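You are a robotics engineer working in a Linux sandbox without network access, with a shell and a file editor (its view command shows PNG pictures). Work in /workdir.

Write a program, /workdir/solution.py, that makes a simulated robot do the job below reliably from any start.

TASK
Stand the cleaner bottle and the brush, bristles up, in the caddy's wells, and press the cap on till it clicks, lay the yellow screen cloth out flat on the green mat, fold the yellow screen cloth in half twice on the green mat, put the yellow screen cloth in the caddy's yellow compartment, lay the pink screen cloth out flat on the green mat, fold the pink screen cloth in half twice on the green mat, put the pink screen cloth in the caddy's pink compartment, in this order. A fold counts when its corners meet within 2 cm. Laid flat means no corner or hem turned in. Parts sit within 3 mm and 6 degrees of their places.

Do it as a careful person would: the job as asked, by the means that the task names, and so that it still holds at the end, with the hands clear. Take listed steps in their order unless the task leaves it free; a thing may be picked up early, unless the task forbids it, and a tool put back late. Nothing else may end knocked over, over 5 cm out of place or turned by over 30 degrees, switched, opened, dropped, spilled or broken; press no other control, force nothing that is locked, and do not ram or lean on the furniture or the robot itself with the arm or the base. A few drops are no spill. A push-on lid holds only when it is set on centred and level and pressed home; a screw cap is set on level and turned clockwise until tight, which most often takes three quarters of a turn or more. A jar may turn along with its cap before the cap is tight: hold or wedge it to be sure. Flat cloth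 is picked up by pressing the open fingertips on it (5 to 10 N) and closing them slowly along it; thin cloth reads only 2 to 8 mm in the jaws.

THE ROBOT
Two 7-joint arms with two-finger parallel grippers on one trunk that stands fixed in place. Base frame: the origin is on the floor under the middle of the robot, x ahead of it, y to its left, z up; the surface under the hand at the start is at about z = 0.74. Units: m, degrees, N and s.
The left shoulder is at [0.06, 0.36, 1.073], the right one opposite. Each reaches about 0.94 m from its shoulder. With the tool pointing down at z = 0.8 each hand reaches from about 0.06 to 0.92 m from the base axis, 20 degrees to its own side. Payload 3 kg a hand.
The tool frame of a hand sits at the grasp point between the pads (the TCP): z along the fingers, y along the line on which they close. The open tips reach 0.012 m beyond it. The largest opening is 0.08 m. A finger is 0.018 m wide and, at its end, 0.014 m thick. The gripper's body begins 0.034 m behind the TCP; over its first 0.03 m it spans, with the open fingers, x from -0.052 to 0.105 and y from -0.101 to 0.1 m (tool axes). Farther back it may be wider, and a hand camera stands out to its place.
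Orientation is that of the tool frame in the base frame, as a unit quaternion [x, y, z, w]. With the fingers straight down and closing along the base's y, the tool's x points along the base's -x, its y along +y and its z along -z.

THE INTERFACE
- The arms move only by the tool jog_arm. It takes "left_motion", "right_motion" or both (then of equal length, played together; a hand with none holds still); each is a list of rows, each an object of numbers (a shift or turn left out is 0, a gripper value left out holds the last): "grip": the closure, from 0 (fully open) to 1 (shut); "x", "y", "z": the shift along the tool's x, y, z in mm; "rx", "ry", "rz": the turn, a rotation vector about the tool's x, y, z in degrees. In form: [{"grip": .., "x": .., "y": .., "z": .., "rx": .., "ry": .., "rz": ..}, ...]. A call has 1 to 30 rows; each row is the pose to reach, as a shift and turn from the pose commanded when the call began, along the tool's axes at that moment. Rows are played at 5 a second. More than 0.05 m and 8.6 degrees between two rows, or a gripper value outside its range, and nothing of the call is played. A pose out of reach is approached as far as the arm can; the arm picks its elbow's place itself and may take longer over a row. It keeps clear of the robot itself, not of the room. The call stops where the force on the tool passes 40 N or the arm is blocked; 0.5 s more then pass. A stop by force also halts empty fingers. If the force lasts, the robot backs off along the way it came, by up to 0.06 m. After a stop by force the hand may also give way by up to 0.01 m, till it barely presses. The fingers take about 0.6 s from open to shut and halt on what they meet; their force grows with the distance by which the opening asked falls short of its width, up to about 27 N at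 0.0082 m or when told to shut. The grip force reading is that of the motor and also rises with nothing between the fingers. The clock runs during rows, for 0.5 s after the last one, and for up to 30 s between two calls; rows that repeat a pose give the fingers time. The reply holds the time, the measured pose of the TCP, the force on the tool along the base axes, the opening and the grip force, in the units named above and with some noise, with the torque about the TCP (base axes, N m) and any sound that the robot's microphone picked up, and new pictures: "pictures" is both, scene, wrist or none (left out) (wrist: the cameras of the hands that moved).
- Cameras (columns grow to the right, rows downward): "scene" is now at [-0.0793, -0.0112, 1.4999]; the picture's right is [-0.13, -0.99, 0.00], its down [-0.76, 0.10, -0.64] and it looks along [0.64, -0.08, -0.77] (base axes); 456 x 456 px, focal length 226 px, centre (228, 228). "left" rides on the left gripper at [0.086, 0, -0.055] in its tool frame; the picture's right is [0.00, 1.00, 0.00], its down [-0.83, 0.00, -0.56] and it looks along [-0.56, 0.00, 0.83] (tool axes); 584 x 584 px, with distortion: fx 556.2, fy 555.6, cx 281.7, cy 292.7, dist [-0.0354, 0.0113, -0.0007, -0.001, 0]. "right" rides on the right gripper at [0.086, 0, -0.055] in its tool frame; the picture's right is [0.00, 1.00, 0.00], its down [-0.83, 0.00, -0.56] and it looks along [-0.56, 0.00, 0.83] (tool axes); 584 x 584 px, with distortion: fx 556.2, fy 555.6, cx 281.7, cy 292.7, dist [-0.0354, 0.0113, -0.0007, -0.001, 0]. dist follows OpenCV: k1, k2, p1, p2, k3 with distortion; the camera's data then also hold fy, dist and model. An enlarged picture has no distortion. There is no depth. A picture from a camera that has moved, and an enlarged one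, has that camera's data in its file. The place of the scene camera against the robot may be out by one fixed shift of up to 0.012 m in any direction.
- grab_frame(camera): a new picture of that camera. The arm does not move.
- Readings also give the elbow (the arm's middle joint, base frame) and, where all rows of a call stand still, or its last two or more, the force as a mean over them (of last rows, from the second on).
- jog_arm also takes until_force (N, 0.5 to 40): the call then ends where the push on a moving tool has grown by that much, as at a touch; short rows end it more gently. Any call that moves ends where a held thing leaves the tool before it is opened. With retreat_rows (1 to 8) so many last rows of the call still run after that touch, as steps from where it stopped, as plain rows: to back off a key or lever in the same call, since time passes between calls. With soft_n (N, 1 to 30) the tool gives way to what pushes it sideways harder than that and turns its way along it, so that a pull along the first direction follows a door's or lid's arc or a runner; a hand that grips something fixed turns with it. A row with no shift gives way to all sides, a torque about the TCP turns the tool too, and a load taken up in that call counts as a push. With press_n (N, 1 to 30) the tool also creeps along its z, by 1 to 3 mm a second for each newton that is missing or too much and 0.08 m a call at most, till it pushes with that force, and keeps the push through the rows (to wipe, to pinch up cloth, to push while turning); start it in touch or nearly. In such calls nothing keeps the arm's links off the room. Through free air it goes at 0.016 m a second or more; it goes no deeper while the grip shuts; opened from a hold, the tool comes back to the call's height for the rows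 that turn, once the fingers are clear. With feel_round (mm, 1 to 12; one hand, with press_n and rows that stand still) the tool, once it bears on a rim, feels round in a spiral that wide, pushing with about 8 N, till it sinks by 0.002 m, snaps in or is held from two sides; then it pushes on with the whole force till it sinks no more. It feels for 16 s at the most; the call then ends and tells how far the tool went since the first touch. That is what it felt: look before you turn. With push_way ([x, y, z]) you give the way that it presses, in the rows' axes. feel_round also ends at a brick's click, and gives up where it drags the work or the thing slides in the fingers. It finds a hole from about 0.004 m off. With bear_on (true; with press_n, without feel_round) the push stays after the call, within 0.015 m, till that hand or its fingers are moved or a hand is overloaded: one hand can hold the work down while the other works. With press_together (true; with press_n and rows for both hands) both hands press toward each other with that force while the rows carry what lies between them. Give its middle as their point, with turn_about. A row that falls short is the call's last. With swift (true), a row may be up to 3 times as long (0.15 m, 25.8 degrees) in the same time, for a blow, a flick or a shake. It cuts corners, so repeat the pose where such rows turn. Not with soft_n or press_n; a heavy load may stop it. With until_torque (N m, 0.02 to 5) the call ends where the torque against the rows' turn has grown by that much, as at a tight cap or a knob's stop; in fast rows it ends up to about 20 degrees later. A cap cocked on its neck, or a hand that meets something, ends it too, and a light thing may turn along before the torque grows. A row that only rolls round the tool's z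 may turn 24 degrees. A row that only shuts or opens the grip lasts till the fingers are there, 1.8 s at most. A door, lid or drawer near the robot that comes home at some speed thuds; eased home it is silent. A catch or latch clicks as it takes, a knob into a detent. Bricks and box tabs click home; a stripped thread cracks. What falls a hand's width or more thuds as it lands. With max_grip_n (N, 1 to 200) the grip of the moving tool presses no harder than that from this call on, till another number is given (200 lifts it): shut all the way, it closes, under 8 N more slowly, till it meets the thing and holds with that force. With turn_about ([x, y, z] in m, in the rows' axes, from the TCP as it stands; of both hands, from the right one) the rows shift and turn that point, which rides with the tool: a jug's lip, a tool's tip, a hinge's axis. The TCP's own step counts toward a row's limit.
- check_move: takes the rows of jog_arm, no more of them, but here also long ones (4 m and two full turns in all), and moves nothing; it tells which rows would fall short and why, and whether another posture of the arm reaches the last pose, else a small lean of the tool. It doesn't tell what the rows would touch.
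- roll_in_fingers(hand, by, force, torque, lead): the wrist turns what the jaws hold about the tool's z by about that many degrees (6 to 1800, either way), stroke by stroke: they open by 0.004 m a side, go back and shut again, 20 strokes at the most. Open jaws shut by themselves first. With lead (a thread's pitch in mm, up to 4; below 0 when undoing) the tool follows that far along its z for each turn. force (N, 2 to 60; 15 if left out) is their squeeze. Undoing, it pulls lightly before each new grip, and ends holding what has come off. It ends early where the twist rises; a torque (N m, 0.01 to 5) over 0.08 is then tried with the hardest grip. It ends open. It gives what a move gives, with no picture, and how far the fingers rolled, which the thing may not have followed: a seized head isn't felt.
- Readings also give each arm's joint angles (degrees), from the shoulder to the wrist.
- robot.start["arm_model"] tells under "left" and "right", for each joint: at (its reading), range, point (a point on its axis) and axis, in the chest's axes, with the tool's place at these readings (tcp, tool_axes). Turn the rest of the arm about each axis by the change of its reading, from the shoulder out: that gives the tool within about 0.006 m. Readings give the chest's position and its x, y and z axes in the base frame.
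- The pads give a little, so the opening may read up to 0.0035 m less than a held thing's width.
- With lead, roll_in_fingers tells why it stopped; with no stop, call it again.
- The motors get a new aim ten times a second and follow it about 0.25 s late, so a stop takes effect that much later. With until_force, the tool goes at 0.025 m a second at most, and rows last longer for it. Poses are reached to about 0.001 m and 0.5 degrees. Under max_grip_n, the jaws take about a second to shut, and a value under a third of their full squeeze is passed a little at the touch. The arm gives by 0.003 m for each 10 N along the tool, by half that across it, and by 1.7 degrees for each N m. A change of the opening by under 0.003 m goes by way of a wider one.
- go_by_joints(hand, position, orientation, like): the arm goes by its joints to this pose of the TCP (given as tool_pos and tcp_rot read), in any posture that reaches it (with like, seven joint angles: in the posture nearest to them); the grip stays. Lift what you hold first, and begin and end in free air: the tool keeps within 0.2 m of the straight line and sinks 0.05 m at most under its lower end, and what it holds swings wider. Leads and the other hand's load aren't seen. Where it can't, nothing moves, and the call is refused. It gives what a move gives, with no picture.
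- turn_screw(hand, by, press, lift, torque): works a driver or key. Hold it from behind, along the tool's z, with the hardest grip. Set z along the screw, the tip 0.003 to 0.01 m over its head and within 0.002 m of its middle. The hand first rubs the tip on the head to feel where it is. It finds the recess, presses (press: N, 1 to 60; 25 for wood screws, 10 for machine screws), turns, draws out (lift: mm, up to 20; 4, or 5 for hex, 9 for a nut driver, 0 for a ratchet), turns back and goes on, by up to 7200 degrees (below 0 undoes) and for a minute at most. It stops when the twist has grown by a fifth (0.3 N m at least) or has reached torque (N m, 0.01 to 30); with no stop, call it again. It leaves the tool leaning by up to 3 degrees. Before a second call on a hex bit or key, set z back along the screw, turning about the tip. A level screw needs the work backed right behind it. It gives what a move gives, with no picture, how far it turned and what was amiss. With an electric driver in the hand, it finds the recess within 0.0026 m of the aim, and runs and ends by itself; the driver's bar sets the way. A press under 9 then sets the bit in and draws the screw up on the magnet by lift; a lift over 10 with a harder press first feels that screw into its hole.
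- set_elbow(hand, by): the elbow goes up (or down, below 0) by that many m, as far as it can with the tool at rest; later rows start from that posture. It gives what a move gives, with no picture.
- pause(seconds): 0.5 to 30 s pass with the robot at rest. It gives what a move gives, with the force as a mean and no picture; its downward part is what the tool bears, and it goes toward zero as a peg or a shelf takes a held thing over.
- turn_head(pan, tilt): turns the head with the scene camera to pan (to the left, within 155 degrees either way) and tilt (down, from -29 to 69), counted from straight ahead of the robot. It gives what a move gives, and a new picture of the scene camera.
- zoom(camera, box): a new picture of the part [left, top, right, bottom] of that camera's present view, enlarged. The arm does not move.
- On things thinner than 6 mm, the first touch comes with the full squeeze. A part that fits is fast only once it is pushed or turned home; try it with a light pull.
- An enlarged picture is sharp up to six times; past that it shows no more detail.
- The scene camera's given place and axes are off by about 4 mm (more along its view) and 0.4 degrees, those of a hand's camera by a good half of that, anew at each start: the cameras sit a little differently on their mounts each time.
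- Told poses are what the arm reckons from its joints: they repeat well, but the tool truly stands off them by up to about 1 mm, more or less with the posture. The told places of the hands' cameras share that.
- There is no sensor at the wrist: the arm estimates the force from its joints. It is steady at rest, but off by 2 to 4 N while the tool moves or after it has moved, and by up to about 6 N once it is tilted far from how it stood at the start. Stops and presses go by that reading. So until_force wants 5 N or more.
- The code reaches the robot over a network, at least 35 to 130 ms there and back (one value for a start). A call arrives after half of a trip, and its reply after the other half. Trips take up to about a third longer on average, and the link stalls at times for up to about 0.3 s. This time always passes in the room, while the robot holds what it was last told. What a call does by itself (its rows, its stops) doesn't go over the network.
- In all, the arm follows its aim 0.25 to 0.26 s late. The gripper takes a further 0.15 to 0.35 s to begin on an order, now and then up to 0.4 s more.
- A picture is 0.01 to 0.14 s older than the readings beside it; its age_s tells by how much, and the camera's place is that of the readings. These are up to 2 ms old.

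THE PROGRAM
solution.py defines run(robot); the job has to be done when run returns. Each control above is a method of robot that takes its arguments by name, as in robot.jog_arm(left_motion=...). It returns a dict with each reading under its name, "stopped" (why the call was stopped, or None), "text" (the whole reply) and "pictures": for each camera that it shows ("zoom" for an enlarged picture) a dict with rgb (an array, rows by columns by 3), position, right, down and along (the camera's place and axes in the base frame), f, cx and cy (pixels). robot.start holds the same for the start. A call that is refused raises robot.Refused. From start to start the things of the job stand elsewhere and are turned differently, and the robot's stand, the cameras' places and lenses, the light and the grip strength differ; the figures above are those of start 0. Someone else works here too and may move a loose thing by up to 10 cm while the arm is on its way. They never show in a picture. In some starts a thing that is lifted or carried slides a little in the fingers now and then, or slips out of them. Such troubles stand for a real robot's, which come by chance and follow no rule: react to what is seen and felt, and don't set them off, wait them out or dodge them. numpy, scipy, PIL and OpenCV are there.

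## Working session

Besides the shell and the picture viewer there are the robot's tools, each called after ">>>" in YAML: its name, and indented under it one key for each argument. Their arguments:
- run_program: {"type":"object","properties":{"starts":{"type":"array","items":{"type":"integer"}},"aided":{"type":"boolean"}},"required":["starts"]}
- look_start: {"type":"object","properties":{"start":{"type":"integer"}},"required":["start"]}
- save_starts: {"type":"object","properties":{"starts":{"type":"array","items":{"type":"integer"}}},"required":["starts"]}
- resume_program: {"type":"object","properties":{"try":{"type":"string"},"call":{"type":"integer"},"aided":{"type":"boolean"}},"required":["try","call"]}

Start 0 reads:
time: 0.0
left_tool_pos: [0.5235, 0.0778, 0.9876]
left_tcp_rot: [-0.002, 1.0, 0.0, 0.0]
left_ft_force: [0.0, 0.0, 0.0]
left_wrist_torque: [0.0, 0.0, 0.0]
left_width: 0.0799
left_finger_force: 0.1
left_joint angles: [23.5, 4.9, 7.9, 125.6, -0.8, 49.6, 32.1]
left_elbow: [0.1549, 0.3058, 1.381]
right_tool_pos: [0.5401, -0.4281, 1.0333]
right_tcp_rot: [0.001, 1.0, 0.0, 0.0]
right_ft_force: [0.0, 0.0, 0.0]
right_wrist_torque: [0.0, 0.0, 0.0]
right_width: 0.0799
right_finger_force: 0.0
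right_joint angles: [-8.5, -8.2, 0.4, 133.9, 0.1, 54.3, -8.1]
right_elbow: [0.0971, -0.3651, 1.3979]
chest position: [-0.0, -0.0001, 1.0729]
chest axes: [[1.0, 0.0004, 0.0], [-0.0004, 1.0, 0.0], [0.0, 0.0, 1.0]]
head pan, tilt: [-7.6, 50.0]
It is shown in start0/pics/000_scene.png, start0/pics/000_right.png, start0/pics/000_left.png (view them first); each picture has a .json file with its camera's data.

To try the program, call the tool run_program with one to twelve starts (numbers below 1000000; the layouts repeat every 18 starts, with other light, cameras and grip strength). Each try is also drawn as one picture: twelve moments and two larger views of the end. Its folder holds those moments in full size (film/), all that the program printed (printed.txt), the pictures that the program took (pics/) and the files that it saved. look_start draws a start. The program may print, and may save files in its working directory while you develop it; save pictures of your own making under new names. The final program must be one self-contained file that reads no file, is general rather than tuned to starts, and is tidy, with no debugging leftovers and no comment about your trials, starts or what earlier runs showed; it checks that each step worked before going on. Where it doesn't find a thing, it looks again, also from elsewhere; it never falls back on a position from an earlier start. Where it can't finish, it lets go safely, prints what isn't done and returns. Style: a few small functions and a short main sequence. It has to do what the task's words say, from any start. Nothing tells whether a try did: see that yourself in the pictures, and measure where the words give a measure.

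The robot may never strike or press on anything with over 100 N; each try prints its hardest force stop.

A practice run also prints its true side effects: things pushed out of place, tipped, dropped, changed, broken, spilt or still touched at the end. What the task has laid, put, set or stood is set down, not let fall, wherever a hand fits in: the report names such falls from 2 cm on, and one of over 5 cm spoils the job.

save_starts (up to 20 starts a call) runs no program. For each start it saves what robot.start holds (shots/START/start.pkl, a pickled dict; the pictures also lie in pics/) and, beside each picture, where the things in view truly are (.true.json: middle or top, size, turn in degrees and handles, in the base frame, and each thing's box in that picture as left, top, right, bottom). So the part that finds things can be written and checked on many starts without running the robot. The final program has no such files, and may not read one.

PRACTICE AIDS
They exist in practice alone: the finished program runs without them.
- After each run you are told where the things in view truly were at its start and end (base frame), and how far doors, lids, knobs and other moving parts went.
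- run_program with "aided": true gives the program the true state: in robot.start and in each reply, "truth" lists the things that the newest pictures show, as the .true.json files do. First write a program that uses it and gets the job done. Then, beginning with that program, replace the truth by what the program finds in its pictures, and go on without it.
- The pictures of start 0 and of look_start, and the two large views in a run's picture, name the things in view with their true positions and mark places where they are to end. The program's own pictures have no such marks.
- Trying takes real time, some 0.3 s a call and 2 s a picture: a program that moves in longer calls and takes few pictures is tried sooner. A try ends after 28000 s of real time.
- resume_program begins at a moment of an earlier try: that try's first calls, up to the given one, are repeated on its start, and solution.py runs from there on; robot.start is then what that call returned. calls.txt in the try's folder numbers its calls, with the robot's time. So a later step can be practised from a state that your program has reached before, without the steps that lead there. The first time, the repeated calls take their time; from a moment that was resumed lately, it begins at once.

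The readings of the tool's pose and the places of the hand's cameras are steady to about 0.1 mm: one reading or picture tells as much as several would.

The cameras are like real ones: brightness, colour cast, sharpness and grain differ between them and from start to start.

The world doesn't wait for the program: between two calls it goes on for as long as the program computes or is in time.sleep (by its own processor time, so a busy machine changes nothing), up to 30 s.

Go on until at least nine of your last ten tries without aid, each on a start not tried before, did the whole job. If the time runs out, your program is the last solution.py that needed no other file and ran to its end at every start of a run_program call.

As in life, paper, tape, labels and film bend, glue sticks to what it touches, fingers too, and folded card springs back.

```bash
cd /workdir; ls -laR . | head -50; nproc; free -g; python3 -c "import sys, numpy, scipy, cv2, PIL; print(sys.version, numpy.__version__, scipy.__version__, cv2.__version__, PIL.__version__)"; pip list 2>/dev/null
```

```text
.:
total 16
drwxr-xr-x  4 agent agent 4096 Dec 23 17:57 .
drwxr-xr-x 22 root  root  4096 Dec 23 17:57 ..
drwxr-xr-x  2 agent agent 4096 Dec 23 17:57 pics
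drwxr-xr-x  3 agent agent 4096 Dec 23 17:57 start0

./pics:
total 8
drwxr-xr-x 2 agent agent 4096 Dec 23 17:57 .
drwxr-xr-x 4 agent agent 4096 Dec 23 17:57 ..

./start0:
total 12
drwxr-xr-x 3 agent agent 4096 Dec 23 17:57 .
drwxr-xr-x 4 agent agent 4096 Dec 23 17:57 ..
drwxr-xr-x 2 agent agent 4096 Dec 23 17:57 pics

./start0/pics:
total 1224
drwxr-xr-x 2 agent agent   4096 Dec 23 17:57 .
drwxr-xr-x 3 agent agent   4096 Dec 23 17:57 ..
-rw-r--r-- 1 agent agent    271 Jan  1  1970 000_left.json
-rw-r--r-- 1 agent agent 461198 Jan  1  1970 000_left.png
-rw-r--r-- 1 agent agent    275 Jan  1  1970 000_right.json
-rw-r--r-- 1 agent agent 433640 Jan  1  1970 000_right.png
-rw-r--r-- 1 agent agent    201 Jan  1  1970 000_scene.json
-rw-r--r-- 1 agent agent 335037 Jan  1  1970 000_scene.png
2
               total        used        free      shared  buff/cache   available
Mem:               3           0           3           0           0           3
Swap:              0           0           0
3.13.15 (main, Aug  5 2026, 12:25:43) [GCC 15.3.0] 2.3.5 1.16.1 4.12.0 12.3.0
```

View /workdir/start0/pics/000_scene.png

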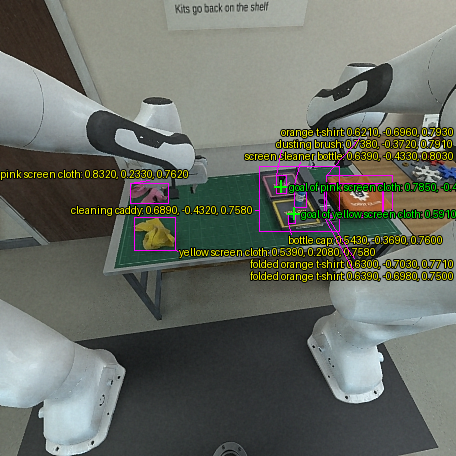

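View /workdir/start0/pics/000_right.png

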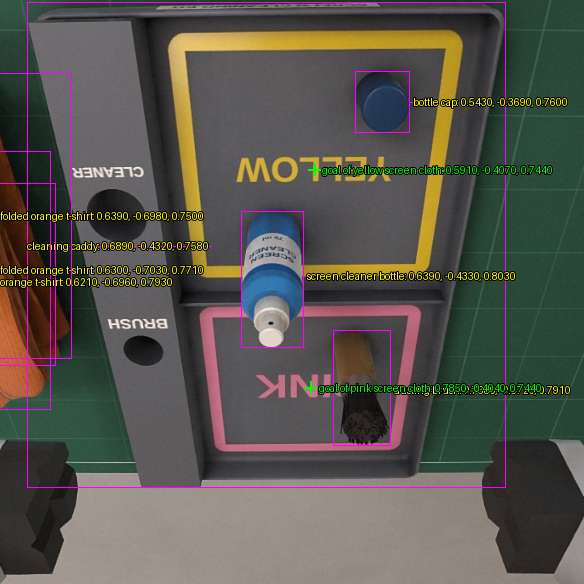

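View /workdir/start0/pics/000_left.png

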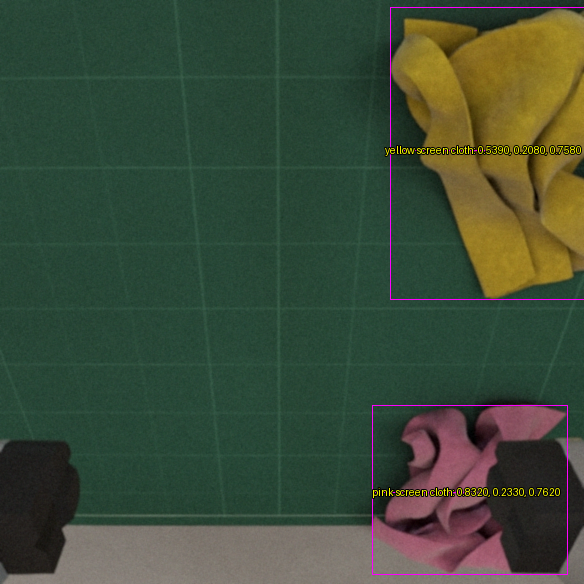

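>>> save_starts:
  starts: [0,1,2,3,4,5,6,7,8,9,10,11,12,13,14,15,16,17]

```text
shots/0: start.pkl, pics/000_scene.true.json, pics/000_right.true.json, pics/000_left.true.json
shots/1: start.pkl, pics/000_scene.true.json, pics/000_right.true.json, pics/000_left.true.json
shots/2: start.pkl, pics/000_scene.true.json, pics/000_right.true.json, pics/000_left.true.json
shots/3: start.pkl, pics/000_scene.true.json, pics/000_right.true.json, pics/000_left.true.json
shots/4: start.pkl, pics/000_scene.true.json, pics/000_right.true.json, pics/000_left.true.json
shots/5: start.pkl, pics/000_scene.true.json, pics/000_right.true.json, pics/000_left.true.json
shots/6: start.pkl, pics/000_scene.true.json, pics/000_right.true.json, pics/000_left.true.json
shots/7: start.pkl, pics/000_scene.true.json, pics/000_right.true.json, pics/000_left.true.json
shots/8: start.pkl, pics/000_scene.true.json, pics/000_right.true.json, pics/000_left.true.json
shots/9: start.pkl, pics/000_scene.true.json, pics/000_right.true.json, pics/000_left.true.json
shots/10: start.pkl, pics/000_scene.true.json, pics/000_right.true.json, pics/000_left.true.json
shots/11: start.pkl, pics/000_scene.true.json, pics/000_right.true.json, pics/000_left.true.json
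shots/12: start.pkl, pics/000_scene.true.json, pics/000_right.true.json, pics/000_left.true.json
shots/13: start.pkl, pics/000_scene.true.json, pics/000_right.true.json, pics/000_left.true.json
shots/14: start.pkl, pics/000_scene.true.json, pics/000_right.true.json, pics/000_left.true.json
shots/15: start.pkl, pics/000_scene.true.json, pics/000_right.true.json, pics/000_left.true.json
shots/16: start.pkl, pics/000_scene.true.json, pics/000_right.true.json, pics/000_left.true.json
shots/17: start.pkl, pics/000_scene.true.json, pics/000_right.true.json, pics/000_left.true.json
```

```bash
cd /workdir; cat start0/pics/*.json; ls -R shots | head -40
```

```text
{"position": [0.4379, 0.0773, 1.0423], "right": [-0.0006, 1.0, 0.0008], "down": [0.8274, 0.0, 0.5615], "along": [0.5615, 0.0011, -0.8275], "f": 556.2, "cx": 281.7, "cy": 292.7, "fy": 555.6, "dist": [-0.0354, 0.0113, -0.0007, -0.001, 0], "model": "radial", "age_s": 0.026}{"position": [0.4536, -0.429, 1.0873], "right": [0.0024, 1.0, 0.0015], "down": [0.8269, -0.0028, 0.5623], "along": [0.5623, -0.0001, -0.8269], "f": 556.2, "cx": 281.7, "cy": 292.7, "fy": 555.6, "dist": [-0.0354, 0.0113, -0.0007, -0.001, 0], "model": "radial", "age_s": 0.027}{"position": [-0.0793, -0.0112, 1.4999], "right": [-0.1313, -0.9913, 0.0], "down": [-0.7599, 0.1006, -0.6422], "along": [0.6367, -0.0843, -0.7665], "f": 225.9, "cx": 228.0, "cy": 228.0, "age_s": 0.027}shots:
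0
1
10
11
12
13
14
15
16
17
2
3
4
5
6
7
8
9

shots/0:
pics
start.pkl

shots/0/pics:
000_left.json
000_left.png
000_left.true.json
000_right.json
000_right.png
000_right.true.json
000_scene.json
000_scene.png
000_scene.true.json

shots/1:
pics
start.pkl

shots/1/pics:
```

```bash
cd /workdir; cat shots/0/pics/000_scene.true.json; echo; cat shots/0/pics/000_right.true.json; echo; python3 -c "
import pickle
s=pickle.load(open('shots/0/start.pkl','rb'))
for k,v in s.items():
    if k=='pictures':
        for c,p in v.items(): print(c,{a:(b if a!='rgb' else b.shape) for a,b in p.items()})
    else: print(k,repr(v))
"
```

```text
{"time_s": 0.0, "things": [{"name": "cleaning caddy", "centre": [0.689, -0.432, 0.758], "size": [0.255, 0.39, 0.036], "yaw": -89.0, "tilt": 0, "foot_top_z": [0.74, 0.776], "box": [259, 166, 339, 231]}, {"name": "screen cleaner bottle", "centre": [0.639, -0.433, 0.803], "size": [0.036, 0.036, 0.118], "yaw": -89.0, "tilt": 0, "foot_top_z": [0.744, 0.862], "box": [294, 184, 306, 207]}, {"name": "dusting brush", "centre": [0.738, -0.372, 0.791], "size": [0.029, 0.029, 0.094], "yaw": -89.0, "tilt": 0, "foot_top_z": [0.744, 0.838], "box": [276, 175, 286, 193]}, {"name": "bottle cap", "centre": [0.543, -0.369, 0.76], "size": [0.027, 0.027, 0.033], "yaw": 91.0, "tilt": 0, "foot_top_z": [0.744, 0.777], "box": [288, 214, 295, 223]}, {"name": "yellow screen cloth", "centre": [0.539, 0.208, 0.758], "corners": [[0.472, 0.242, 0.745], [0.496, 0.13, 0.765], [0.648, 0.217, 0.741], [0.594, 0.308, 0.756]], "top_z": 0.8, "own_corners": [[0.478, 0.139, 0.741], [0.527, 0.214, 0.741], [0.584, 0.308, 0.741], [0.621, 0.235, 0.753]], "lies_open": 0.21, "box": [134, 217, 175, 250]}, {"name": "green mat", "top": [0.657, -0.225, 0.74], "size": [1.17, 0.5], "yaw": -90.0}, {"name":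 "caddy's yellow compartment", "top": [0.591, -0.407, 0.744], "size": [0.192, 0.188], "yaw": -89.0}, {"name": "pink screen cloth", "centre": [0.832, 0.233, 0.762], "corners": [[0.758, 0.3, 0.741], [0.754, 0.172, 0.772], [0.906, 0.177, 0.754], [0.84, 0.353, 0.761]], "top_z": 0.807, "own_corners": [[0.754, 0.172, 0.772], [0.758, 0.3, 0.741], [0.788, 0.345, 0.754], [0.906, 0.177, 0.754]], "lies_open": 0.26, "box": [130, 183, 168, 203]}, {"name": "caddy's pink compartment", "top": [0.785, -0.404, 0.744], "size": [0.192, 0.188], "yaw": -89.0}, {"name": "orange t-shirt", "centre": [0.621, -0.696, 0.793], "corners": [[0.507, -0.792, 0.791], [0.731, -0.804, 0.79], [0.735, -0.598, 0.788], [0.513, -0.6, 0.794]], "top_z": 0.813, "own_corners": [[0.741, -0.676, 0.795], [0.738, -0.741, 0.79], [0.65, -0.767, 0.791], [0.655, -0.625, 0.793]], "lies_open": 0.28, "neck": [0.746, -0.697, 0.789], "box": [326, 175, 392, 213]}, {"name": "folded orange t-shirt", "centre": [0.63, -0.703, 0.771], "size": [0.215, 0.244, 0.021], "yaw": -89.0, "tilt": 0, "foot_top_z": [0.761, 0.781], "box": [326, 183, 382, 215]}, {"name": "folded orange t-shirt", "centre": [0.639, -0.698, 0.75], "size": [0.215, 0.244, 0.021], "yaw": -91.0, "tilt": 0, "foot_top_z": [0.738, 0.762], "box": [324, 185, 383, 217]}]}
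{"time_s": 0.0, "things": [{"name": "cleaning caddy", "centre": [0.689, -0.432, 0.758], "size": [0.255, 0.39, 0.036], "yaw": -89.0, "tilt": 0, "foot_top_z": [0.74, 0.776], "box": [27, 2, 505, 487]}, {"name": "screen cleaner bottle", "centre": [0.639, -0.433, 0.803], "size": [0.036, 0.036, 0.118], "yaw": -89.0, "tilt": 0, "foot_top_z": [0.744, 0.862], "box": [241, 211, 303, 347]}, {"name": "dusting brush", "centre": [0.738, -0.372, 0.791], "size": [0.029, 0.029, 0.094], "yaw": -89.0, "tilt": 0, "foot_top_z": [0.744, 0.838], "box": [333, 330, 390, 445]}, {"name": "bottle cap", "centre": [0.543, -0.369, 0.76], "size": [0.027, 0.027, 0.033], "yaw": 91.0, "tilt": 0, "foot_top_z": [0.744, 0.777], "box": [355, 71, 409, 132]}, {"name": "yellow screen cloth", "centre": [0.539, 0.208, 0.758], "corners": [[0.472, 0.242, 0.745], [0.496, 0.13, 0.765], [0.648, 0.217, 0.741], [0.594, 0.308, 0.756]], "top_z": 0.8, "own_corners": [[0.478, 0.139, 0.741], [0.527, 0.214, 0.741], [0.584, 0.308, 0.741], [0.621, 0.235, 0.753]], "lies_open": 0.21}, {"name": "green mat", "top": [0.657, -0.225, 0.74], "size": [1.17, 0.5], "yaw": -90.0}, {"name": "caddy's yellow compartment", "top": [0.591, -0.407, 0.744], "size": [0.192, 0.188], "yaw": -89.0}, {"name": "pink screen cloth", "centre": [0.832, 0.233, 0.762], "corners": [[0.758, 0.3, 0.741], [0.754, 0.172, 0.772], [0.906, 0.177, 0.754], [0.84, 0.353, 0.761]], "top_z": 0.807, "own_corners": [[0.754, 0.172, 0.772], [0.758, 0.3, 0.741], [0.788, 0.345, 0.754], [0.906, 0.177, 0.754]], "lies_open": 0.26}, {"name": "caddy's pink compartment", "top": [0.785, -0.404, 0.744], "size": [0.192, 0.188], "yaw": -89.0}, {"name": "orange t-shirt", "centre": [0.621, -0.696, 0.793], "corners": [[0.507, -0.792, 0.791], [0.731, -0.804, 0.79], [0.735, -0.598, 0.788], [0.513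, -0.6, 0.794]], "top_z": 0.813, "own_corners": [[0.741, -0.676, 0.795], [0.738, -0.741, 0.79], [0.65, -0.767, 0.791], [0.655, -0.625, 0.793]], "lies_open": 0.28, "neck": [0.746, -0.697, 0.789], "box": [-26, 151, 50, 409]}, {"name": "folded orange t-shirt", "centre": [0.63, -0.703, 0.771], "size": [0.215, 0.244, 0.021], "yaw": -89.0, "tilt": 0, "foot_top_z": [0.761, 0.781], "box": [-14, 183, 55, 365]}, {"name": "folded orange t-shirt", "centre": [0.639, -0.698, 0.75], "size": [0.215, 0.244, 0.021], "yaw": -91.0, "tilt": 0, "foot_top_z": [0.738, 0.762], "box": [-26, 73, 71, 358]}]}
stopped None
text 'time: 0.0\nleft_tool_pos: [0.5235, 0.0778, 0.9876]\nleft_tcp_rot: [-0.002, 1.0, 0.0, 0.0]\nleft_ft_force: [0.0, 0.0, 0.0]\nleft_wrist_torque: [0.0, 0.0, 0.0]\nleft_width: 0.0799\nleft_finger_force: 0.1\nleft_joint angles: [23.5, 4.9, 7.9, 125.6, -0.8, 49.6, 32.1]\nleft_elbow: [0.1549, 0.3058, 1.381]\nright_tool_pos: [0.5401, -0.4281, 1.0333]\nright_tcp_rot: [0.001, 1.0, 0.0, 0.0]\nright_ft_force: [0.0, 0.0, 0.0]\nright_wrist_torque: [0.0, 0.0, 0.0]\nright_width: 0.0799\nright_finger_force: 0.0\nright_joint angles: [-8.5, -8.2, 0.4, 133.9, 0.1, 54.3, -8.1]\nright_elbow: [0.0971, -0.3651, 1.3979]\nchest position: [-0.0, -0.0001, 1.0729]\nchest axes: [[1.0, 0.0004, 0.0], [-0.0004, 1.0, 0.0], [0.0, 0.0, 1.0]]\nhead pan, tilt: [-7.6, 50.0]'
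time 0.0
left_tool_pos [0.5235, 0.0778, 0.9876]
left_tcp_rot [-0.002, 1.0, 0.0, 0.0]
left_ft_force [0.0, 0.0, 0.0]
left_wrist_torque [0.0, 0.0, 0.0]
left_width 0.0799
left_finger_force 0.1
left_joint angles [23.5, 4.9, 7.9, 125.6, -0.8, 49.6, 32.1]
left_elbow [0.1549, 0.3058, 1.381]
right_tool_pos [0.5401, -0.4281, 1.0333]
right_tcp_rot [0.001, 1.0, 0.0, 0.0]
right_ft_force [0.0, 0.0, 0.0]
right_wrist_torque [0.0, 0.0, 0.0]
right_width 0.0799
right_finger_force 0.0
right_joint angles [-8.5, -8.2, 0.4, 133.9, 0.1, 54.3, -8.1]
right_elbow [0.0971, -0.3651, 1.3979]
chest position [-0.0, -0.0001, 1.0729]
chest axes [[1.0, 0.0004, 0.0], [-0.0004, 1.0, 0.0], [0.0, 0.0, 1.0]]
head pan, tilt [-7.6, 50.0]
scene {'position': array([-0.0793, -0.0112,  1.4999]), 'right': array([-0.1313, -0.9913,  0.    ]), 'down': array([-0.7599,  0.1006, -0.6422]), 'along': array([ 0.6367, -0.0843, -0.7665]), 'f': 225.9, 'cx': 228.0, 'cy': 228.0, 'age_s': 0.027, 'rgb': (456, 456, 3)}
right {'position': array([ 0.4536, -0.429 ,  1.0873]), 'right': array([0.0024, 1.    , 0.0015]), 'down': array([ 0.8269, -0.0028,  0.5623]), 'along': array([ 5.623e-01, -1.000e-04, -8.269e-01]), 'f': 556.2, 'cx': 281.7, 'cy': 292.7, 'fy': 555.6, 'dist': array([-0.0354,  0.0113, -0.0007, -0.001 ,  0.    ]), 'model': 'radial', 'age_s': 0.027, 'rgb': (584, 584, 3)}
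left {'position': array([0.4379, 0.0773, 1.0423]), 'right': array([-6.e-04,  1.e+00,  8.e-04]), 'down': array([0.8274, 0.    , 0.5615]), 'along': array([ 0.5615,  0.0011, -0.8275]), 'f': 556.2, 'cx': 281.7, 'cy': 292.7, 'fy': 555.6, 'dist': array([-0.0354,  0.0113, -0.0007, -0.001 ,  0.    ]), 'model': 'radial', 'age_s': 0.026, 'rgb': (584, 584, 3)}
arm_model {'left': {'at': [23.53, 4.94, 7.89, 125.55, -0.83, 49.57, 32.06], 'range': [[-164.0, 164.0], [-99.0, 99.0], [-164.0, 164.0], [6.0, 174.0], [-164.0, 164.0], [-33.0, 179.0], [-209.0, 119.0]], 'point': [[0.06, 0.36, 0.0], [0.06, 0.36, 0.0], [0.085, 0.3491, 0.3148], [0.1551, 0.3063, 0.3078], [0.4491, 0.1243, 0.1215], [0.4491, 0.1243, 0.1215], [0.5237, 0.0777, 0.0144]], 'axis': [[0.0, 0.0, -1.0], [0.3992, 0.9169, 0.0], [-0.079, 0.0344, -0.9963], [0.5208, 0.8536, -0.0118], [-0.6456, 0.4029, 0.6487], [0.5288, 0.8487, -0.0008], [0.0006, 0.0006, 1.0]], 'slides': [False, False, False, False, False, False, False], 'tcp': [0.5237, 0.0777, -0.0856], 'tool_axes': [[-1.0, -0.0023, 0.0006], [-0.0023, 1.0, -0.0006], [-0.0006, -0.0006, -1.0]]}, 'right': {'at': [-8.54, -8.18, 0.42, 133.9, 0.07, 54.28, -8.09], 'range': [[-164.0, 164.0], [-99.0, 99.0], [-164.0, 164.0], [6.0, 174.0], [-164.0, 164.0], [-33.0, 179.0], [-209.0, 119.0]], 'point': [[0.06, -0.36, 0.0], [0.06, -0.36, 0.0], [0.0156, -0.3533, 0.3128], [0.0964, -0.3649, 0.3245], [0.4527, -0.4159, 0.1673], [0.4527, -0.4159, 0.1673], [0.5398, -0.4284, 0.0603]], 'axis': [[0.0, 0.0, 1.0], [0.1486, 0.9889, 0.0], [-0.1407, 0.0211, 0.9898], [0.1413, 0.99, -0.001], [0.8036, -0.1154, -0.5838], [0.142, 0.9899, -0.0001], [0.0, -0.0001, -1.0]], 'slides': [False, False, False, False, False, False, False], 'tcp': [0.5398, -0.4284, -0.0397], 'tool_axes': [[-1.0, 0.0013, 0.0], [0.0013, 1.0, -0.0001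], [0.0, -0.0001, -1.0]]}}
```

```bash
cd /workdir; mkdir -p view; python3 -c "
import cv2, numpy as np
for g in range(2):
    ims=[]
    for i in range(9*g,9*g+9):
        im=cv2.imread(f'shots/{i}/pics/000_scene.png')[110:320,50:456]
        im=cv2.resize(im,None,fx=1.6,fy=1.6,interpolation=cv2.INTER_CUBIC)
        cv2.putText(im,str(i),(5,25),0,1,(0,255,255),2)
        ims.append(im)
    cv2.imwrite(f'view/scenes{g}.png',np.vstack([np.hstack(ims[k:k+3]) for k in (0,3,6)]))
"
```

```text
(no output)
```

View /workdir/view/scenes0.png

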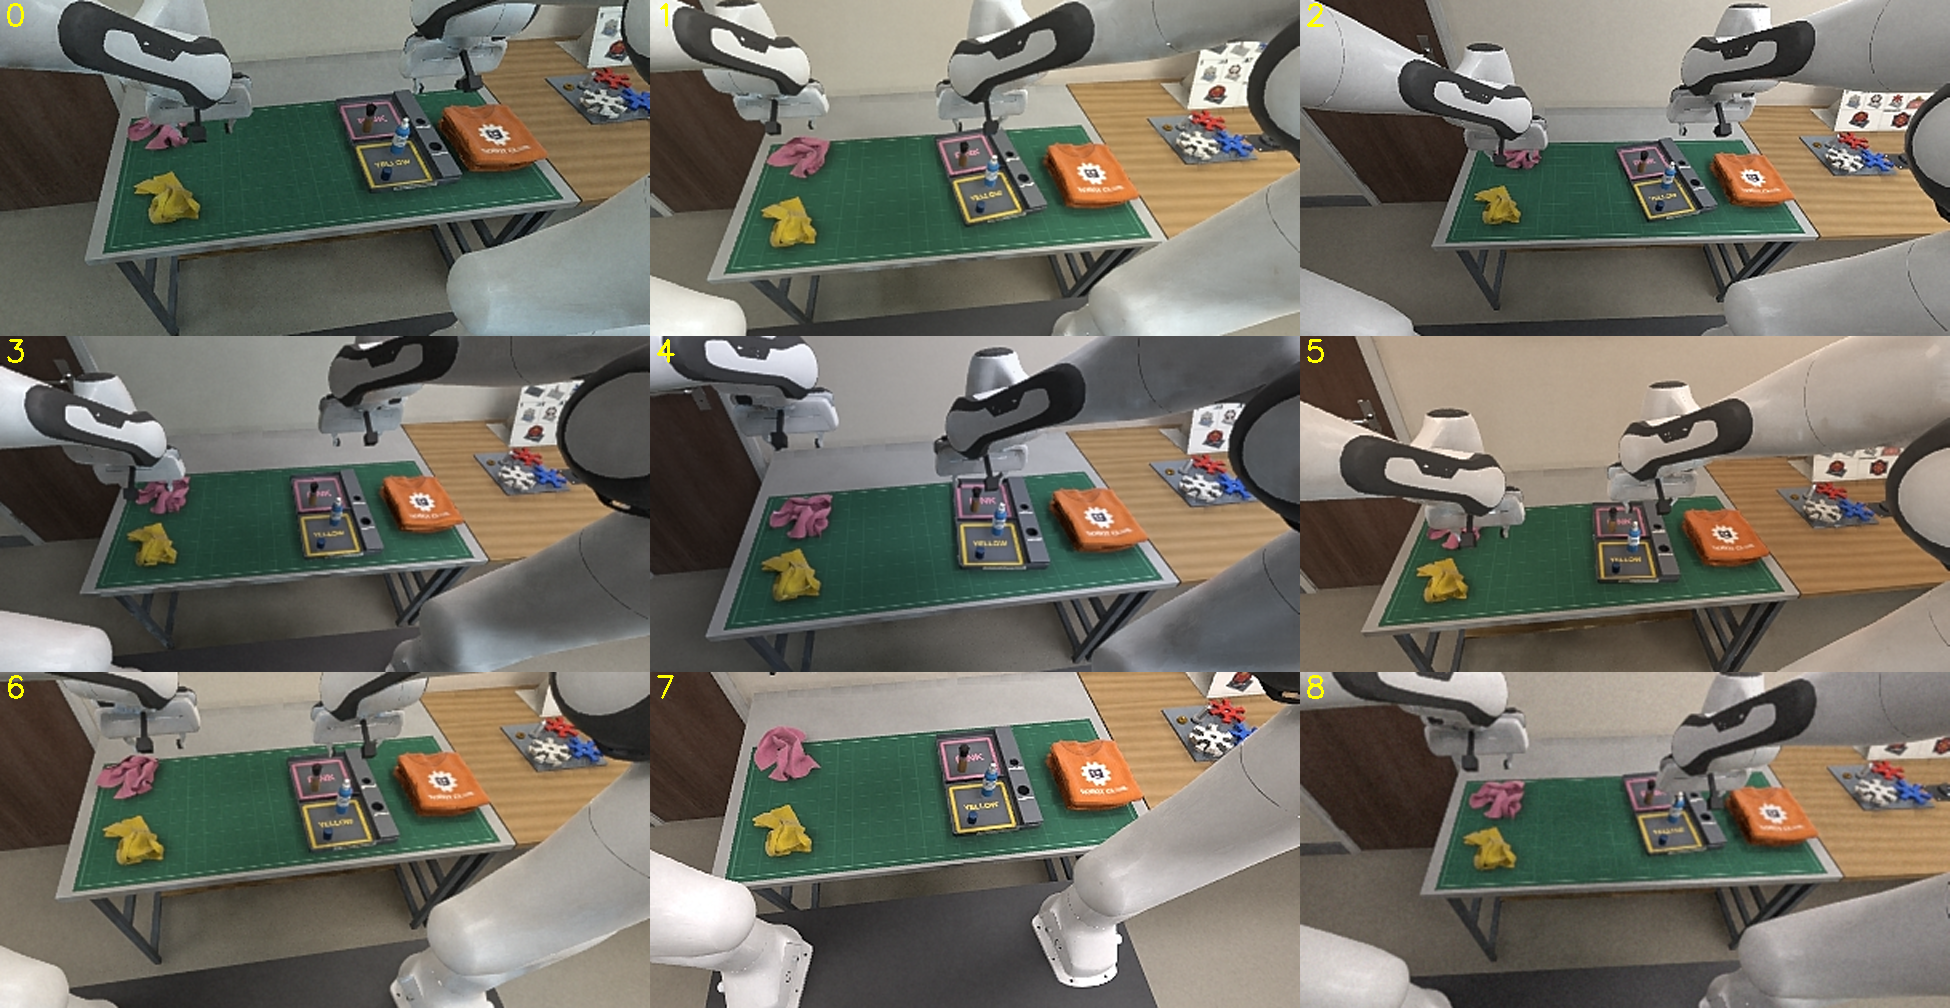

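View /workdir/view/scenes1.png

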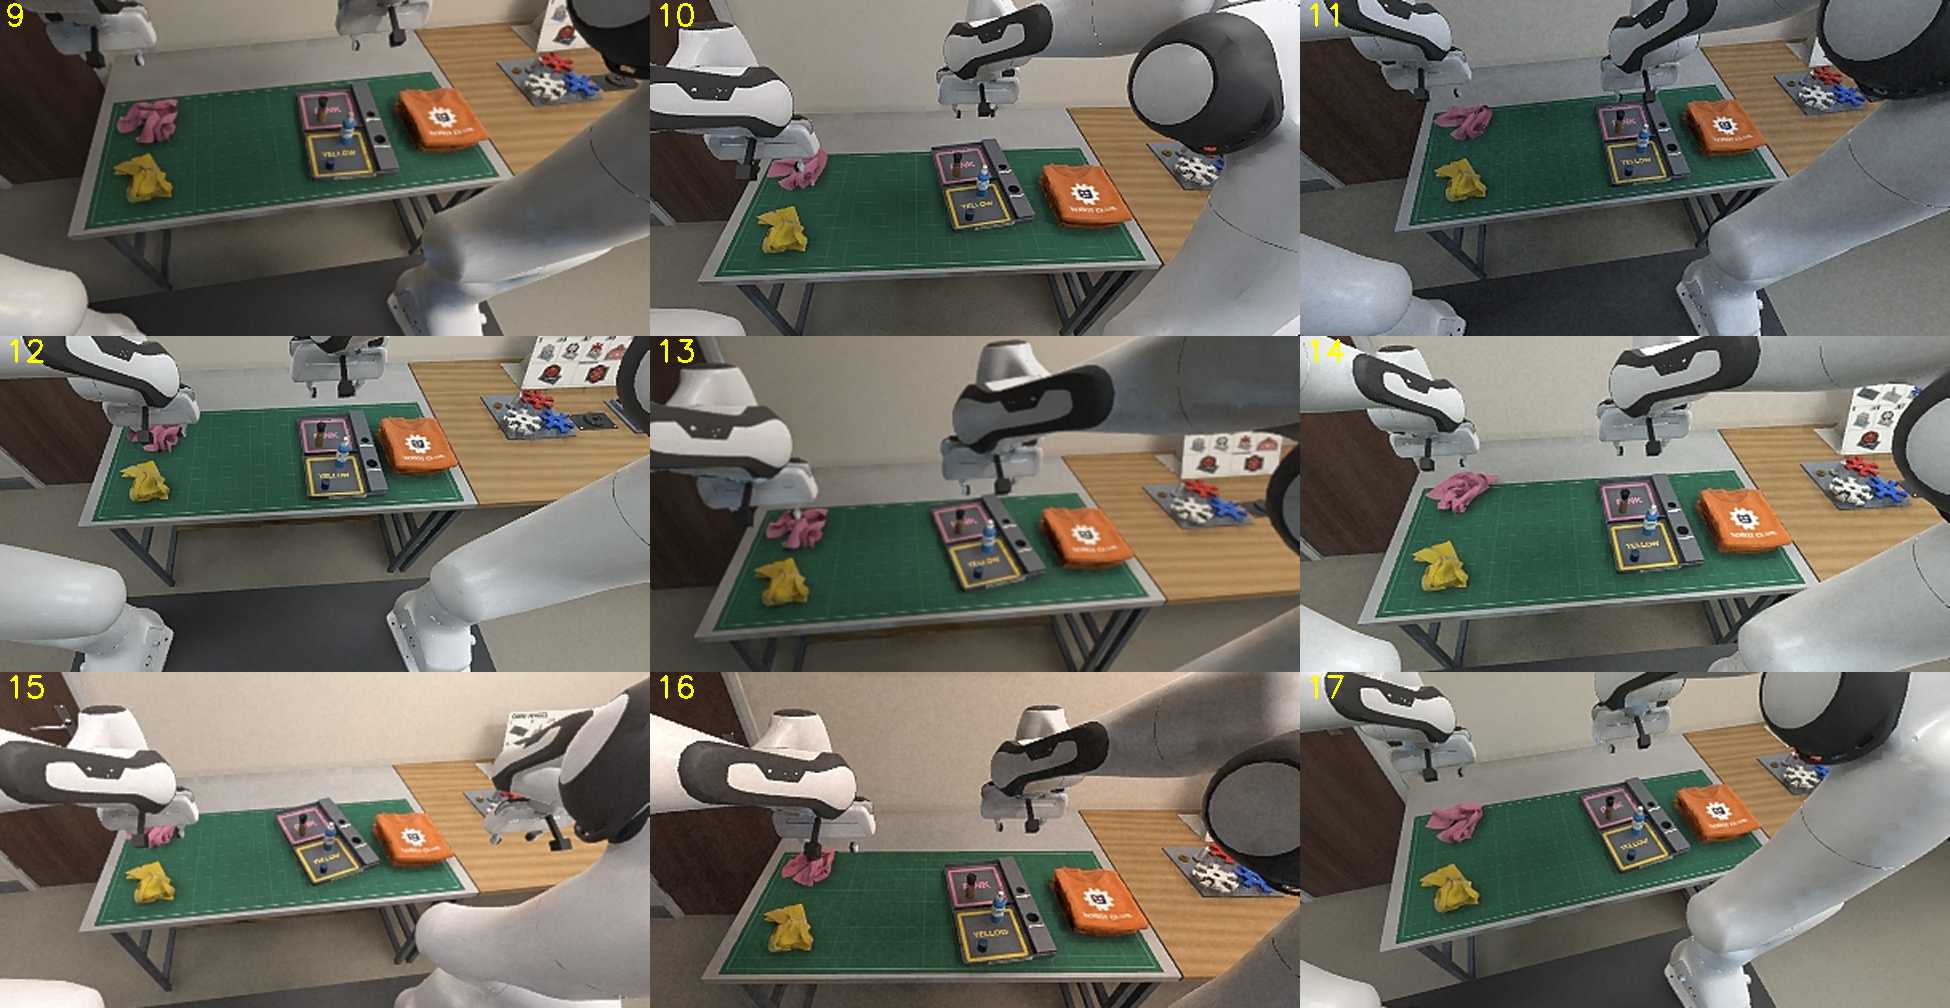

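```bash
cd /workdir; python3 -c "
import json,pickle
for i in range(18):
    t=json.load(open(f'shots/{i}/pics/000_scene.true.json'))['things']
    s=pickle.load(open(f'shots/{i}/start.pkl','rb'))
    print('==',i,s['left_tool_pos'],s['right_tool_pos'],s['chest position'],s['head pan, tilt'])
    for a in t:
        if 'shirt' in a['name']: 
            print('   ',a['name'],a.get('centre')) if a['name']=='orange t-shirt' else None
            continue
        print('   ',a['name'][:22],a.get('centre',a.get('top')),a.get('size',''),a.get('yaw',''),a.get('tilt',''),a.get('lies_open',''),a.get('top_z',''))
" | head -200
```

```text
== 0 [0.5235, 0.0778, 0.9876] [0.5401, -0.4281, 1.0333] [-0.0, -0.0001, 1.0729] [-7.6, 50.0]
    cleaning caddy [0.689, -0.432, 0.758] [0.255, 0.39, 0.036] -89.0 0  
    screen cleaner bottle [0.639, -0.433, 0.803] [0.036, 0.036, 0.118] -89.0 0  
    dusting brush [0.738, -0.372, 0.791] [0.029, 0.029, 0.094] -89.0 0  
    bottle cap [0.543, -0.369, 0.76] [0.027, 0.027, 0.033] 91.0 0  
    yellow screen cloth [0.539, 0.208, 0.758]    0.21 0.8
    green mat [0.657, -0.225, 0.74] [1.17, 0.5] -90.0   
    caddy's yellow compart [0.591, -0.407, 0.744] [0.192, 0.188] -89.0   
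    pink screen cloth [0.832, 0.233, 0.762]    0.26 0.807
    caddy's pink compartme [0.785, -0.404, 0.744] [0.192, 0.188] -89.0   
    orange t-shirt [0.621, -0.696, 0.793]
== 1 [0.5739, 0.295, 0.9971] [0.5023, -0.1669, 1.0209] [-0.0001, 0.0, 1.0731] [-5.3, 50.5]
    cleaning caddy [0.597, -0.235, 0.758] [0.255, 0.39, 0.036] -82.0 0  
    screen cleaner bottle [0.547, -0.242, 0.803] [0.036, 0.036, 0.118] -82.0 0  
    dusting brush [0.638, -0.168, 0.791] [0.029, 0.029, 0.094] -82.0 0  
    bottle cap [0.444, -0.191, 0.76] [0.027, 0.027, 0.033] 98.0 0  
    yellow screen cloth [0.438, 0.358, 0.758]    0.21 0.8
    green mat [0.557, -0.075, 0.74] [1.17, 0.5] -90.0   
    caddy's yellow compart [0.497, -0.222, 0.744] [0.192, 0.188] -82.0   
    pink screen cloth [0.72, 0.359, 0.76]    0.3 0.795
    caddy's pink compartme [0.689, -0.194, 0.744] [0.192, 0.188] -82.0   
    orange t-shirt [0.521, -0.546, 0.793]
== 2 [0.506, 0.1672, 1.0075] [0.5214, -0.3382, 1.0723] [-0.0, -0.0001, 1.073] [-2.0, 47.2]
    cleaning caddy [0.675, -0.334, 0.758] [0.255, 0.39, 0.036] -80.0 0  
    screen cleaner bottle [0.626, -0.342, 0.803] [0.036, 0.036, 0.118] -80.0 0  
    dusting brush [0.714, -0.266, 0.791] [0.029, 0.029, 0.094] -80.0 0  
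    bottle cap [0.521, -0.295, 0.76] [0.027, 0.027, 0.033] 100.0 0  
    yellow screen cloth [0.539, 0.258, 0.758]    0.21 0.8
    green mat [0.657, -0.175, 0.74] [1.17, 0.5] -90.0   
    caddy's yellow compart [0.575, -0.324, 0.744] [0.192, 0.188] -80.0   
    pink screen cloth [0.824, 0.206, 0.759]    0.35 0.794
    caddy's pink compartme [0.766, -0.29, 0.744] [0.192, 0.188] -80.0   
    orange t-shirt [0.62, -0.647, 0.793]
== 3 [0.5066, 0.2924, 0.9864] [0.5452, -0.2513, 1.0715] [0.0001, -0.0, 1.0731] [-5.4, 50.1]
    cleaning caddy [0.591, -0.241, 0.758] [0.255, 0.39, 0.036] -90.0 0  
    screen cleaner bottle [0.541, -0.241, 0.803] [0.036, 0.036, 0.118] -90.0 0  
    dusting brush [0.641, -0.181, 0.791] [0.029, 0.029, 0.094] -90.0 0  
    bottle cap [0.446, -0.176, 0.76] [0.027, 0.027, 0.033] 90.0 0  
    yellow screen cloth [0.489, 0.358, 0.758]    0.21 0.8
    green mat [0.607, -0.075, 0.74] [1.17, 0.5] -90.0   
    caddy's yellow compart [0.494, -0.214, 0.744] [0.192, 0.188] -90.0   
    pink screen cloth [0.725, 0.354, 0.761]    0.27 0.797
    caddy's pink compartme [0.688, -0.214, 0.744] [0.192, 0.188] -90.0   
    orange t-shirt [0.57, -0.547, 0.793]
== 4 [0.613, 0.2199, 1.0889] [0.5095, -0.1872, 1.0207] [-0.0002, -0.0001, 1.0728] [-7.8, 46.4]
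    cleaning caddy [0.638, -0.298, 0.758] [0.255, 0.39, 0.036] -96.0 0  
    screen cleaner bottle [0.588, -0.292, 0.803] [0.036, 0.036, 0.118] -96.0 0  
    dusting brush [0.694, -0.244, 0.791] [0.029, 0.029, 0.094] -96.0 0  
    bottle cap [0.501, -0.217, 0.76] [0.027, 0.027, 0.033] 84.0 0  
    yellow screen cloth [0.489, 0.308, 0.758]    0.21 0.8
    green mat [0.607, -0.125, 0.74] [1.17, 0.5] -90.0   
    caddy's yellow compart [0.545, -0.26, 0.744] [0.192, 0.188] -96.0   
    pink screen cloth [0.725, 0.304, 0.761]    0.27 0.797
    caddy's pink compartme [0.737, -0.282, 0.744] [0.192, 0.188] -96.0   
== 5 [0.4907, 0.176, 1.0198] [0.5231, -0.2178, 1.0446] [-0.0001, -0.0001, 1.0731] [-6.0, 40.0]
    cleaning caddy [0.726, -0.244, 0.758] [0.255, 0.39, 0.036] -95.0 0  
    screen cleaner bottle [0.676, -0.24, 0.803] [0.036, 0.036, 0.118] -95.0 0  
    dusting brush [0.781, -0.188, 0.791] [0.029, 0.029, 0.094] -95.0 0  
    bottle cap [0.587, -0.168, 0.76] [0.027, 0.027, 0.033] 85.0 0  
    yellow screen cloth [0.589, 0.358, 0.758]    0.21 0.8
    green mat [0.707, -0.075, 0.74] [1.17, 0.5] -90.0   
    caddy's yellow compart [0.631, -0.209, 0.744] [0.192, 0.188] -95.0   
    pink screen cloth [0.825, 0.354, 0.761]    0.27 0.797
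    caddy's pink compartme [0.825, -0.225, 0.744] [0.192, 0.188] -95.0   
    orange t-shirt [0.67, -0.547, 0.793]
== 6 [0.5898, 0.1721, 1.0191] [0.5503, -0.2656, 0.9907] [0.0001, 0.0, 1.073] [-8.6, 55.4]
    cleaning caddy [0.636, -0.284, 0.758] [0.255, 0.39, 0.036] -89.0 0  
    screen cleaner bottle [0.586, -0.285, 0.803] [0.036, 0.036, 0.118] -89.0 0  
    dusting brush [0.685, -0.223, 0.791] [0.029, 0.029, 0.094] -89.0 0  
    bottle cap [0.49, -0.222, 0.76] [0.027, 0.027, 0.033] 91.0 0  
    yellow screen cloth [0.538, 0.308, 0.758]    0.21 0.8
    green mat [0.657, -0.125, 0.74] [1.17, 0.5] -90.0   
    caddy's yellow compart [0.538, -0.259, 0.744] [0.192, 0.188] -89.0   
    pink screen cloth [0.819, 0.345, 0.759]    0.3 0.795
    caddy's pink compartme [0.732, -0.255, 0.744] [0.192, 0.188] -89.0   
    orange t-shirt [0.621, -0.596, 0.793]
== 7 [0.6201, 0.233, 1.0652] [0.5593, -0.1678, 1.0842] [-0.0002, 0.0001, 1.073] [-6.3, 63.7]
    cleaning caddy [0.521, -0.233, 0.758] [0.255, 0.39, 0.036] -89.0 0  
    screen cleaner bottle [0.471, -0.234, 0.803] [0.036, 0.036, 0.118] -89.0 0  
    dusting brush [0.57, -0.172, 0.791] [0.029, 0.029, 0.094] -89.0 0  
    bottle cap [0.375, -0.17, 0.76] [0.027, 0.027, 0.033] 91.0 0  
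    yellow screen cloth [0.388, 0.358, 0.758]    0.21 0.8
    green mat [0.507, -0.075, 0.74] [1.17, 0.5] -90.0   
    caddy's yellow compart [0.424, -0.207, 0.744] [0.192, 0.188] -89.0   
    pink screen cloth [0.702, 0.387, 0.757]    0.38 0.796
    caddy's pink compartme [0.618, -0.204, 0.744] [0.192, 0.188] -89.0   
== 8 [0.5212, 0.1918, 1.077] [0.4796, -0.2967, 0.9931] [-0.0001, 0.0, 1.0732] [-2.9, 52.0]
    cleaning caddy [0.7, -0.334, 0.758] [0.255, 0.39, 0.036] -85.0 0  
    screen cleaner bottle [0.651, -0.339, 0.803] [0.036, 0.036, 0.118] -85.0 0  
    dusting brush [0.745, -0.27, 0.791] [0.029, 0.029, 0.094] -85.0 0  
    bottle cap [0.55, -0.282, 0.76] [0.027, 0.027, 0.033] 95.0 0  
    yellow screen cloth [0.538, 0.258, 0.758]    0.21 0.8
    green mat [0.657, -0.175, 0.74] [1.17, 0.5] -90.0   
    caddy's yellow compart [0.602, -0.316, 0.744] [0.192, 0.188] -85.0   
    pink screen cloth [0.775, 0.254, 0.761]    0.27 0.797
    caddy's pink compartme [0.795, -0.299, 0.744] [0.192, 0.188] -85.0   
    orange t-shirt [0.621, -0.646, 0.793]
== 9 [0.6067, 0.276, 1.0493] [0.5718, -0.3211, 1.0608] [0.0001, -0.0, 1.0731] [-8.1, 56.6]
    cleaning caddy [0.605, -0.295, 0.758] [0.255, 0.39, 0.036] -93.0 0  
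    screen cleaner bottle [0.555, -0.293, 0.803] [0.036, 0.036, 0.118] -93.0 0  
    dusting brush [0.658, -0.238, 0.791] [0.029, 0.029, 0.094] -93.0 0  
    bottle cap [0.464, -0.224, 0.76] [0.027, 0.027, 0.033] 87.0 0  
    yellow screen cloth [0.488, 0.308, 0.758]    0.21 0.8
    green mat [0.607, -0.125, 0.74] [1.17, 0.5] -90.0   
    caddy's yellow compart [0.51, -0.264, 0.744] [0.192, 0.188] -93.0   
    pink screen cloth [0.725, 0.304, 0.761]    0.27 0.797
    caddy's pink compartme [0.704, -0.273, 0.744] [0.192, 0.188] -93.0   
    orange t-shirt [0.571, -0.596, 0.793]
== 10 [0.4362, 0.3105, 1.0499] [0.6336, -0.1454, 1.0471] [-0.0, 0.0, 1.073] [-2.4, 46.3]
    cleaning caddy [0.677, -0.184, 0.758] [0.255, 0.39, 0.036] -82.0 0  
    screen cleaner bottle [0.628, -0.191, 0.803] [0.036, 0.036, 0.118] -82.0 0  
    dusting brush [0.718, -0.117, 0.791] [0.029, 0.029, 0.094] -82.0 0  
    bottle cap [0.525, -0.139, 0.76] [0.027, 0.027, 0.033] 98.0 0  
    yellow screen cloth [0.489, 0.408, 0.758]    0.21 0.8
    green mat [0.607, -0.025, 0.74] [1.17, 0.5] -90.0   
    caddy's yellow compart [0.577, -0.17, 0.744] [0.192, 0.188] -82.0   
    pink screen cloth [0.768, 0.424, 0.757]    0.37 0.796
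    caddy's pink compartme [0.77, -0.144, 0.744] [0.192, 0.188] -82.0   
    orange t-shirt [0.57, -0.497, 0.793]
== 11 [0.6124, 0.2939, 0.997] [0.5384, -0.2441, 0.9846] [-0.0, -0.0001, 1.0729] [-8.6, 56.2]
    cleaning caddy [0.591, -0.297, 0.758] [0.255, 0.39, 0.036] -91.0 0  
    screen cleaner bottle [0.541, -0.297, 0.803] [0.036, 0.036, 0.118] -91.0 0  
    dusting brush [0.642, -0.238, 0.791] [0.029, 0.029, 0.094] -91.0 0  
    bottle cap [0.447, -0.23, 0.76] [0.027, 0.027, 0.033] 89.0 0  
    yellow screen cloth [0.488, 0.308, 0.758]    0.21 0.8
    green mat [0.607, -0.125, 0.74] [1.17, 0.5] -90.0   
    caddy's yellow compart [0.494, -0.269, 0.744] [0.192, 0.188] -91.0   
    pink screen cloth [0.78, 0.312, 0.757]    0.31 0.794
    caddy's pink compartme [0.688, -0.272, 0.744] [0.192, 0.188] -91.0   
    orange t-shirt [0.571, -0.596, 0.793]
== 12 [0.4955, 0.2664, 0.9927] [0.5136, -0.1534, 1.0744] [0.0001, 0.0001, 1.073] [-3.5, 58.7]
    cleaning caddy [0.635, -0.235, 0.758] [0.255, 0.39, 0.036] -90.0 0  
    screen cleaner bottle [0.585, -0.235, 0.803] [0.036, 0.036, 0.118] -90.0 0  
    dusting brush [0.685, -0.175, 0.791] [0.029, 0.029, 0.094] -90.0 0  
    bottle cap [0.49, -0.17, 0.76] [0.027, 0.027, 0.033] 90.0 0  
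    yellow screen cloth [0.539, 0.408, 0.758]    0.21 0.8
    green mat [0.657, -0.025, 0.74] [1.17, 0.5] -90.0   
    caddy's yellow compart [0.538, -0.208, 0.744] [0.192, 0.188] -90.0   
    pink screen cloth [0.775, 0.404, 0.761]    0.27 0.797
    caddy's pink compartme [0.732, -0.208, 0.744] [0.192, 0.188] -90.0   
== 13 [0.4932, 0.271, 1.0764] [0.5246, -0.1805, 1.0901] [0.0, 0.0, 1.0731] [-4.6, 40.6]
    cleaning caddy [0.727, -0.235, 0.758] [0.255, 0.39, 0.036] -80.0 0  
    screen cleaner bottle [0.678, -0.244, 0.803] [0.036, 0.036, 0.118] -80.0 0  
    dusting brush [0.766, -0.168, 0.791] [0.029, 0.029, 0.094] -80.0 0  
    bottle cap [0.573, -0.195, 0.76] [0.027, 0.027, 0.033] 100.0 0  
    yellow screen cloth [0.589, 0.358, 0.758]    0.21 0.8
    green mat [0.707, -0.075, 0.74] [1.17, 0.5] -90.0   
    caddy's yellow compart [0.627, -0.225, 0.744] [0.192, 0.188] -80.0   
    pink screen cloth [0.825, 0.354, 0.761]    0.27 0.797
    caddy's pink compartme [0.818, -0.193, 0.744] [0.192, 0.188] -80.0   
== 14 [0.6129, 0.3096, 0.9895] [0.5176, -0.1868, 1.0704] [0.0, -0.0001, 1.073] [-5.1, 48.9]
    cleaning caddy [0.576, -0.256, 0.758] [0.255, 0.39, 0.036] -88.0 0  
    screen cleaner bottle [0.526, -0.257, 0.803] [0.036, 0.036, 0.118] -88.0 0  
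    dusting brush [0.624, -0.194, 0.791] [0.029, 0.029, 0.094] -88.0 0  
    bottle cap [0.429, -0.195, 0.76] [0.027, 0.027, 0.033] 92.0 0  
    yellow screen cloth [0.439, 0.358, 0.758]    0.21 0.8
    green mat [0.557, -0.075, 0.74] [1.17, 0.5] -90.0   
    caddy's yellow compart [0.479, -0.232, 0.744] [0.192, 0.188] -88.0   
    pink screen cloth [0.759, 0.355, 0.758]    0.36 0.797
    caddy's pink compartme [0.673, -0.226, 0.744] [0.192, 0.188] -88.0   
== 15 [0.4592, 0.2333, 1.0362] [0.3768, -0.6354, 1.008] [0.0, -0.0001, 1.073] [-6.6, 48.1]
    cleaning caddy [0.693, -0.237, 0.758] [0.255, 0.39, 0.036] -76.0 0  
    screen cleaner bottle [0.645, -0.249, 0.803] [0.036, 0.036, 0.118] -76.0 0  
    dusting brush [0.727, -0.166, 0.791] [0.029, 0.029, 0.094] -76.0 0  
    bottle cap [0.537, -0.21, 0.76] [0.027, 0.027, 0.033] 104.0 0  
    yellow screen cloth [0.538, 0.358, 0.758]    0.21 0.8
    green mat [0.657, -0.075, 0.74] [1.17, 0.5] -90.0   
    caddy's yellow compart [0.593, -0.235, 0.744] [0.192, 0.188] -76.0   
    pink screen cloth [0.813, 0.392, 0.758]    0.31 0.8
    orange t-shirt [0.621, -0.546, 0.793]
== 16 [0.4832, 0.2208, 1.0674] [0.59, -0.2207, 1.0429] [0.0001, -0.0001, 1.073] [-0.7, 41.4]
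    cleaning caddy [0.58, -0.187, 0.758] [0.255, 0.39, 0.036] -83.0 0  
    screen cleaner bottle [0.53, -0.192, 0.803] [0.036, 0.036, 0.118] -83.0 0  
    dusting brush [0.622, -0.121, 0.791] [0.029, 0.029, 0.094] -83.0 0  
    bottle cap [0.428, -0.139, 0.76] [0.027, 0.027, 0.033] 97.0 0  
    yellow screen cloth [0.488, 0.408, 0.758]    0.21 0.8
    green mat [0.607, -0.025, 0.74] [1.17, 0.5] -90.0   
    caddy's yellow compart [0.48, -0.171, 0.744] [0.192, 0.188] -83.0   
    pink screen cloth [0.767, 0.415, 0.76]    0.27 0.793
    caddy's pink compartme [0.673, -0.148, 0.744] [0.192, 0.188] -83.0   
    orange t-shirt [0.571, -0.496, 0.793]
== 17 [0.646, 0.1972, 1.0051] [0.586, -0.31, 1.0505] [0.0, -0.0001, 1.0729] [-13.8, 53.6]
    cleaning caddy [0.58, -0.352, 0.758] [0.255, 0.39, 0.036] -83.0 0  
    screen cleaner bottle [0.53, -0.358, 0.803] [0.036, 0.036, 0.118] -83.0 0  
    dusting brush [0.623, -0.287, 0.791] [0.029, 0.029, 0.094] -83.0 0  
    bottle cap [0.429, -0.304, 0.76] [0.027, 0.027, 0.033] 97.0 0  
    yellow screen cloth [0.438, 0.258, 0.758]    0.21 0.8
    green mat [0.557, -0.175, 0.74] [1.17, 0.5] -90.0   
    caddy's yellow compart [0.481, -0.336, 0.744] [0.192, 0.188] -83.0   
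    pink screen cloth [0.723, 0.239, 0.758]    0.32 0.794
    caddy's pink compartme [0.673, -0.314, 0.744] [0.192, 0.188] -83.0   
    orange t-shirt [0.521, -0.646, 0.793]
```

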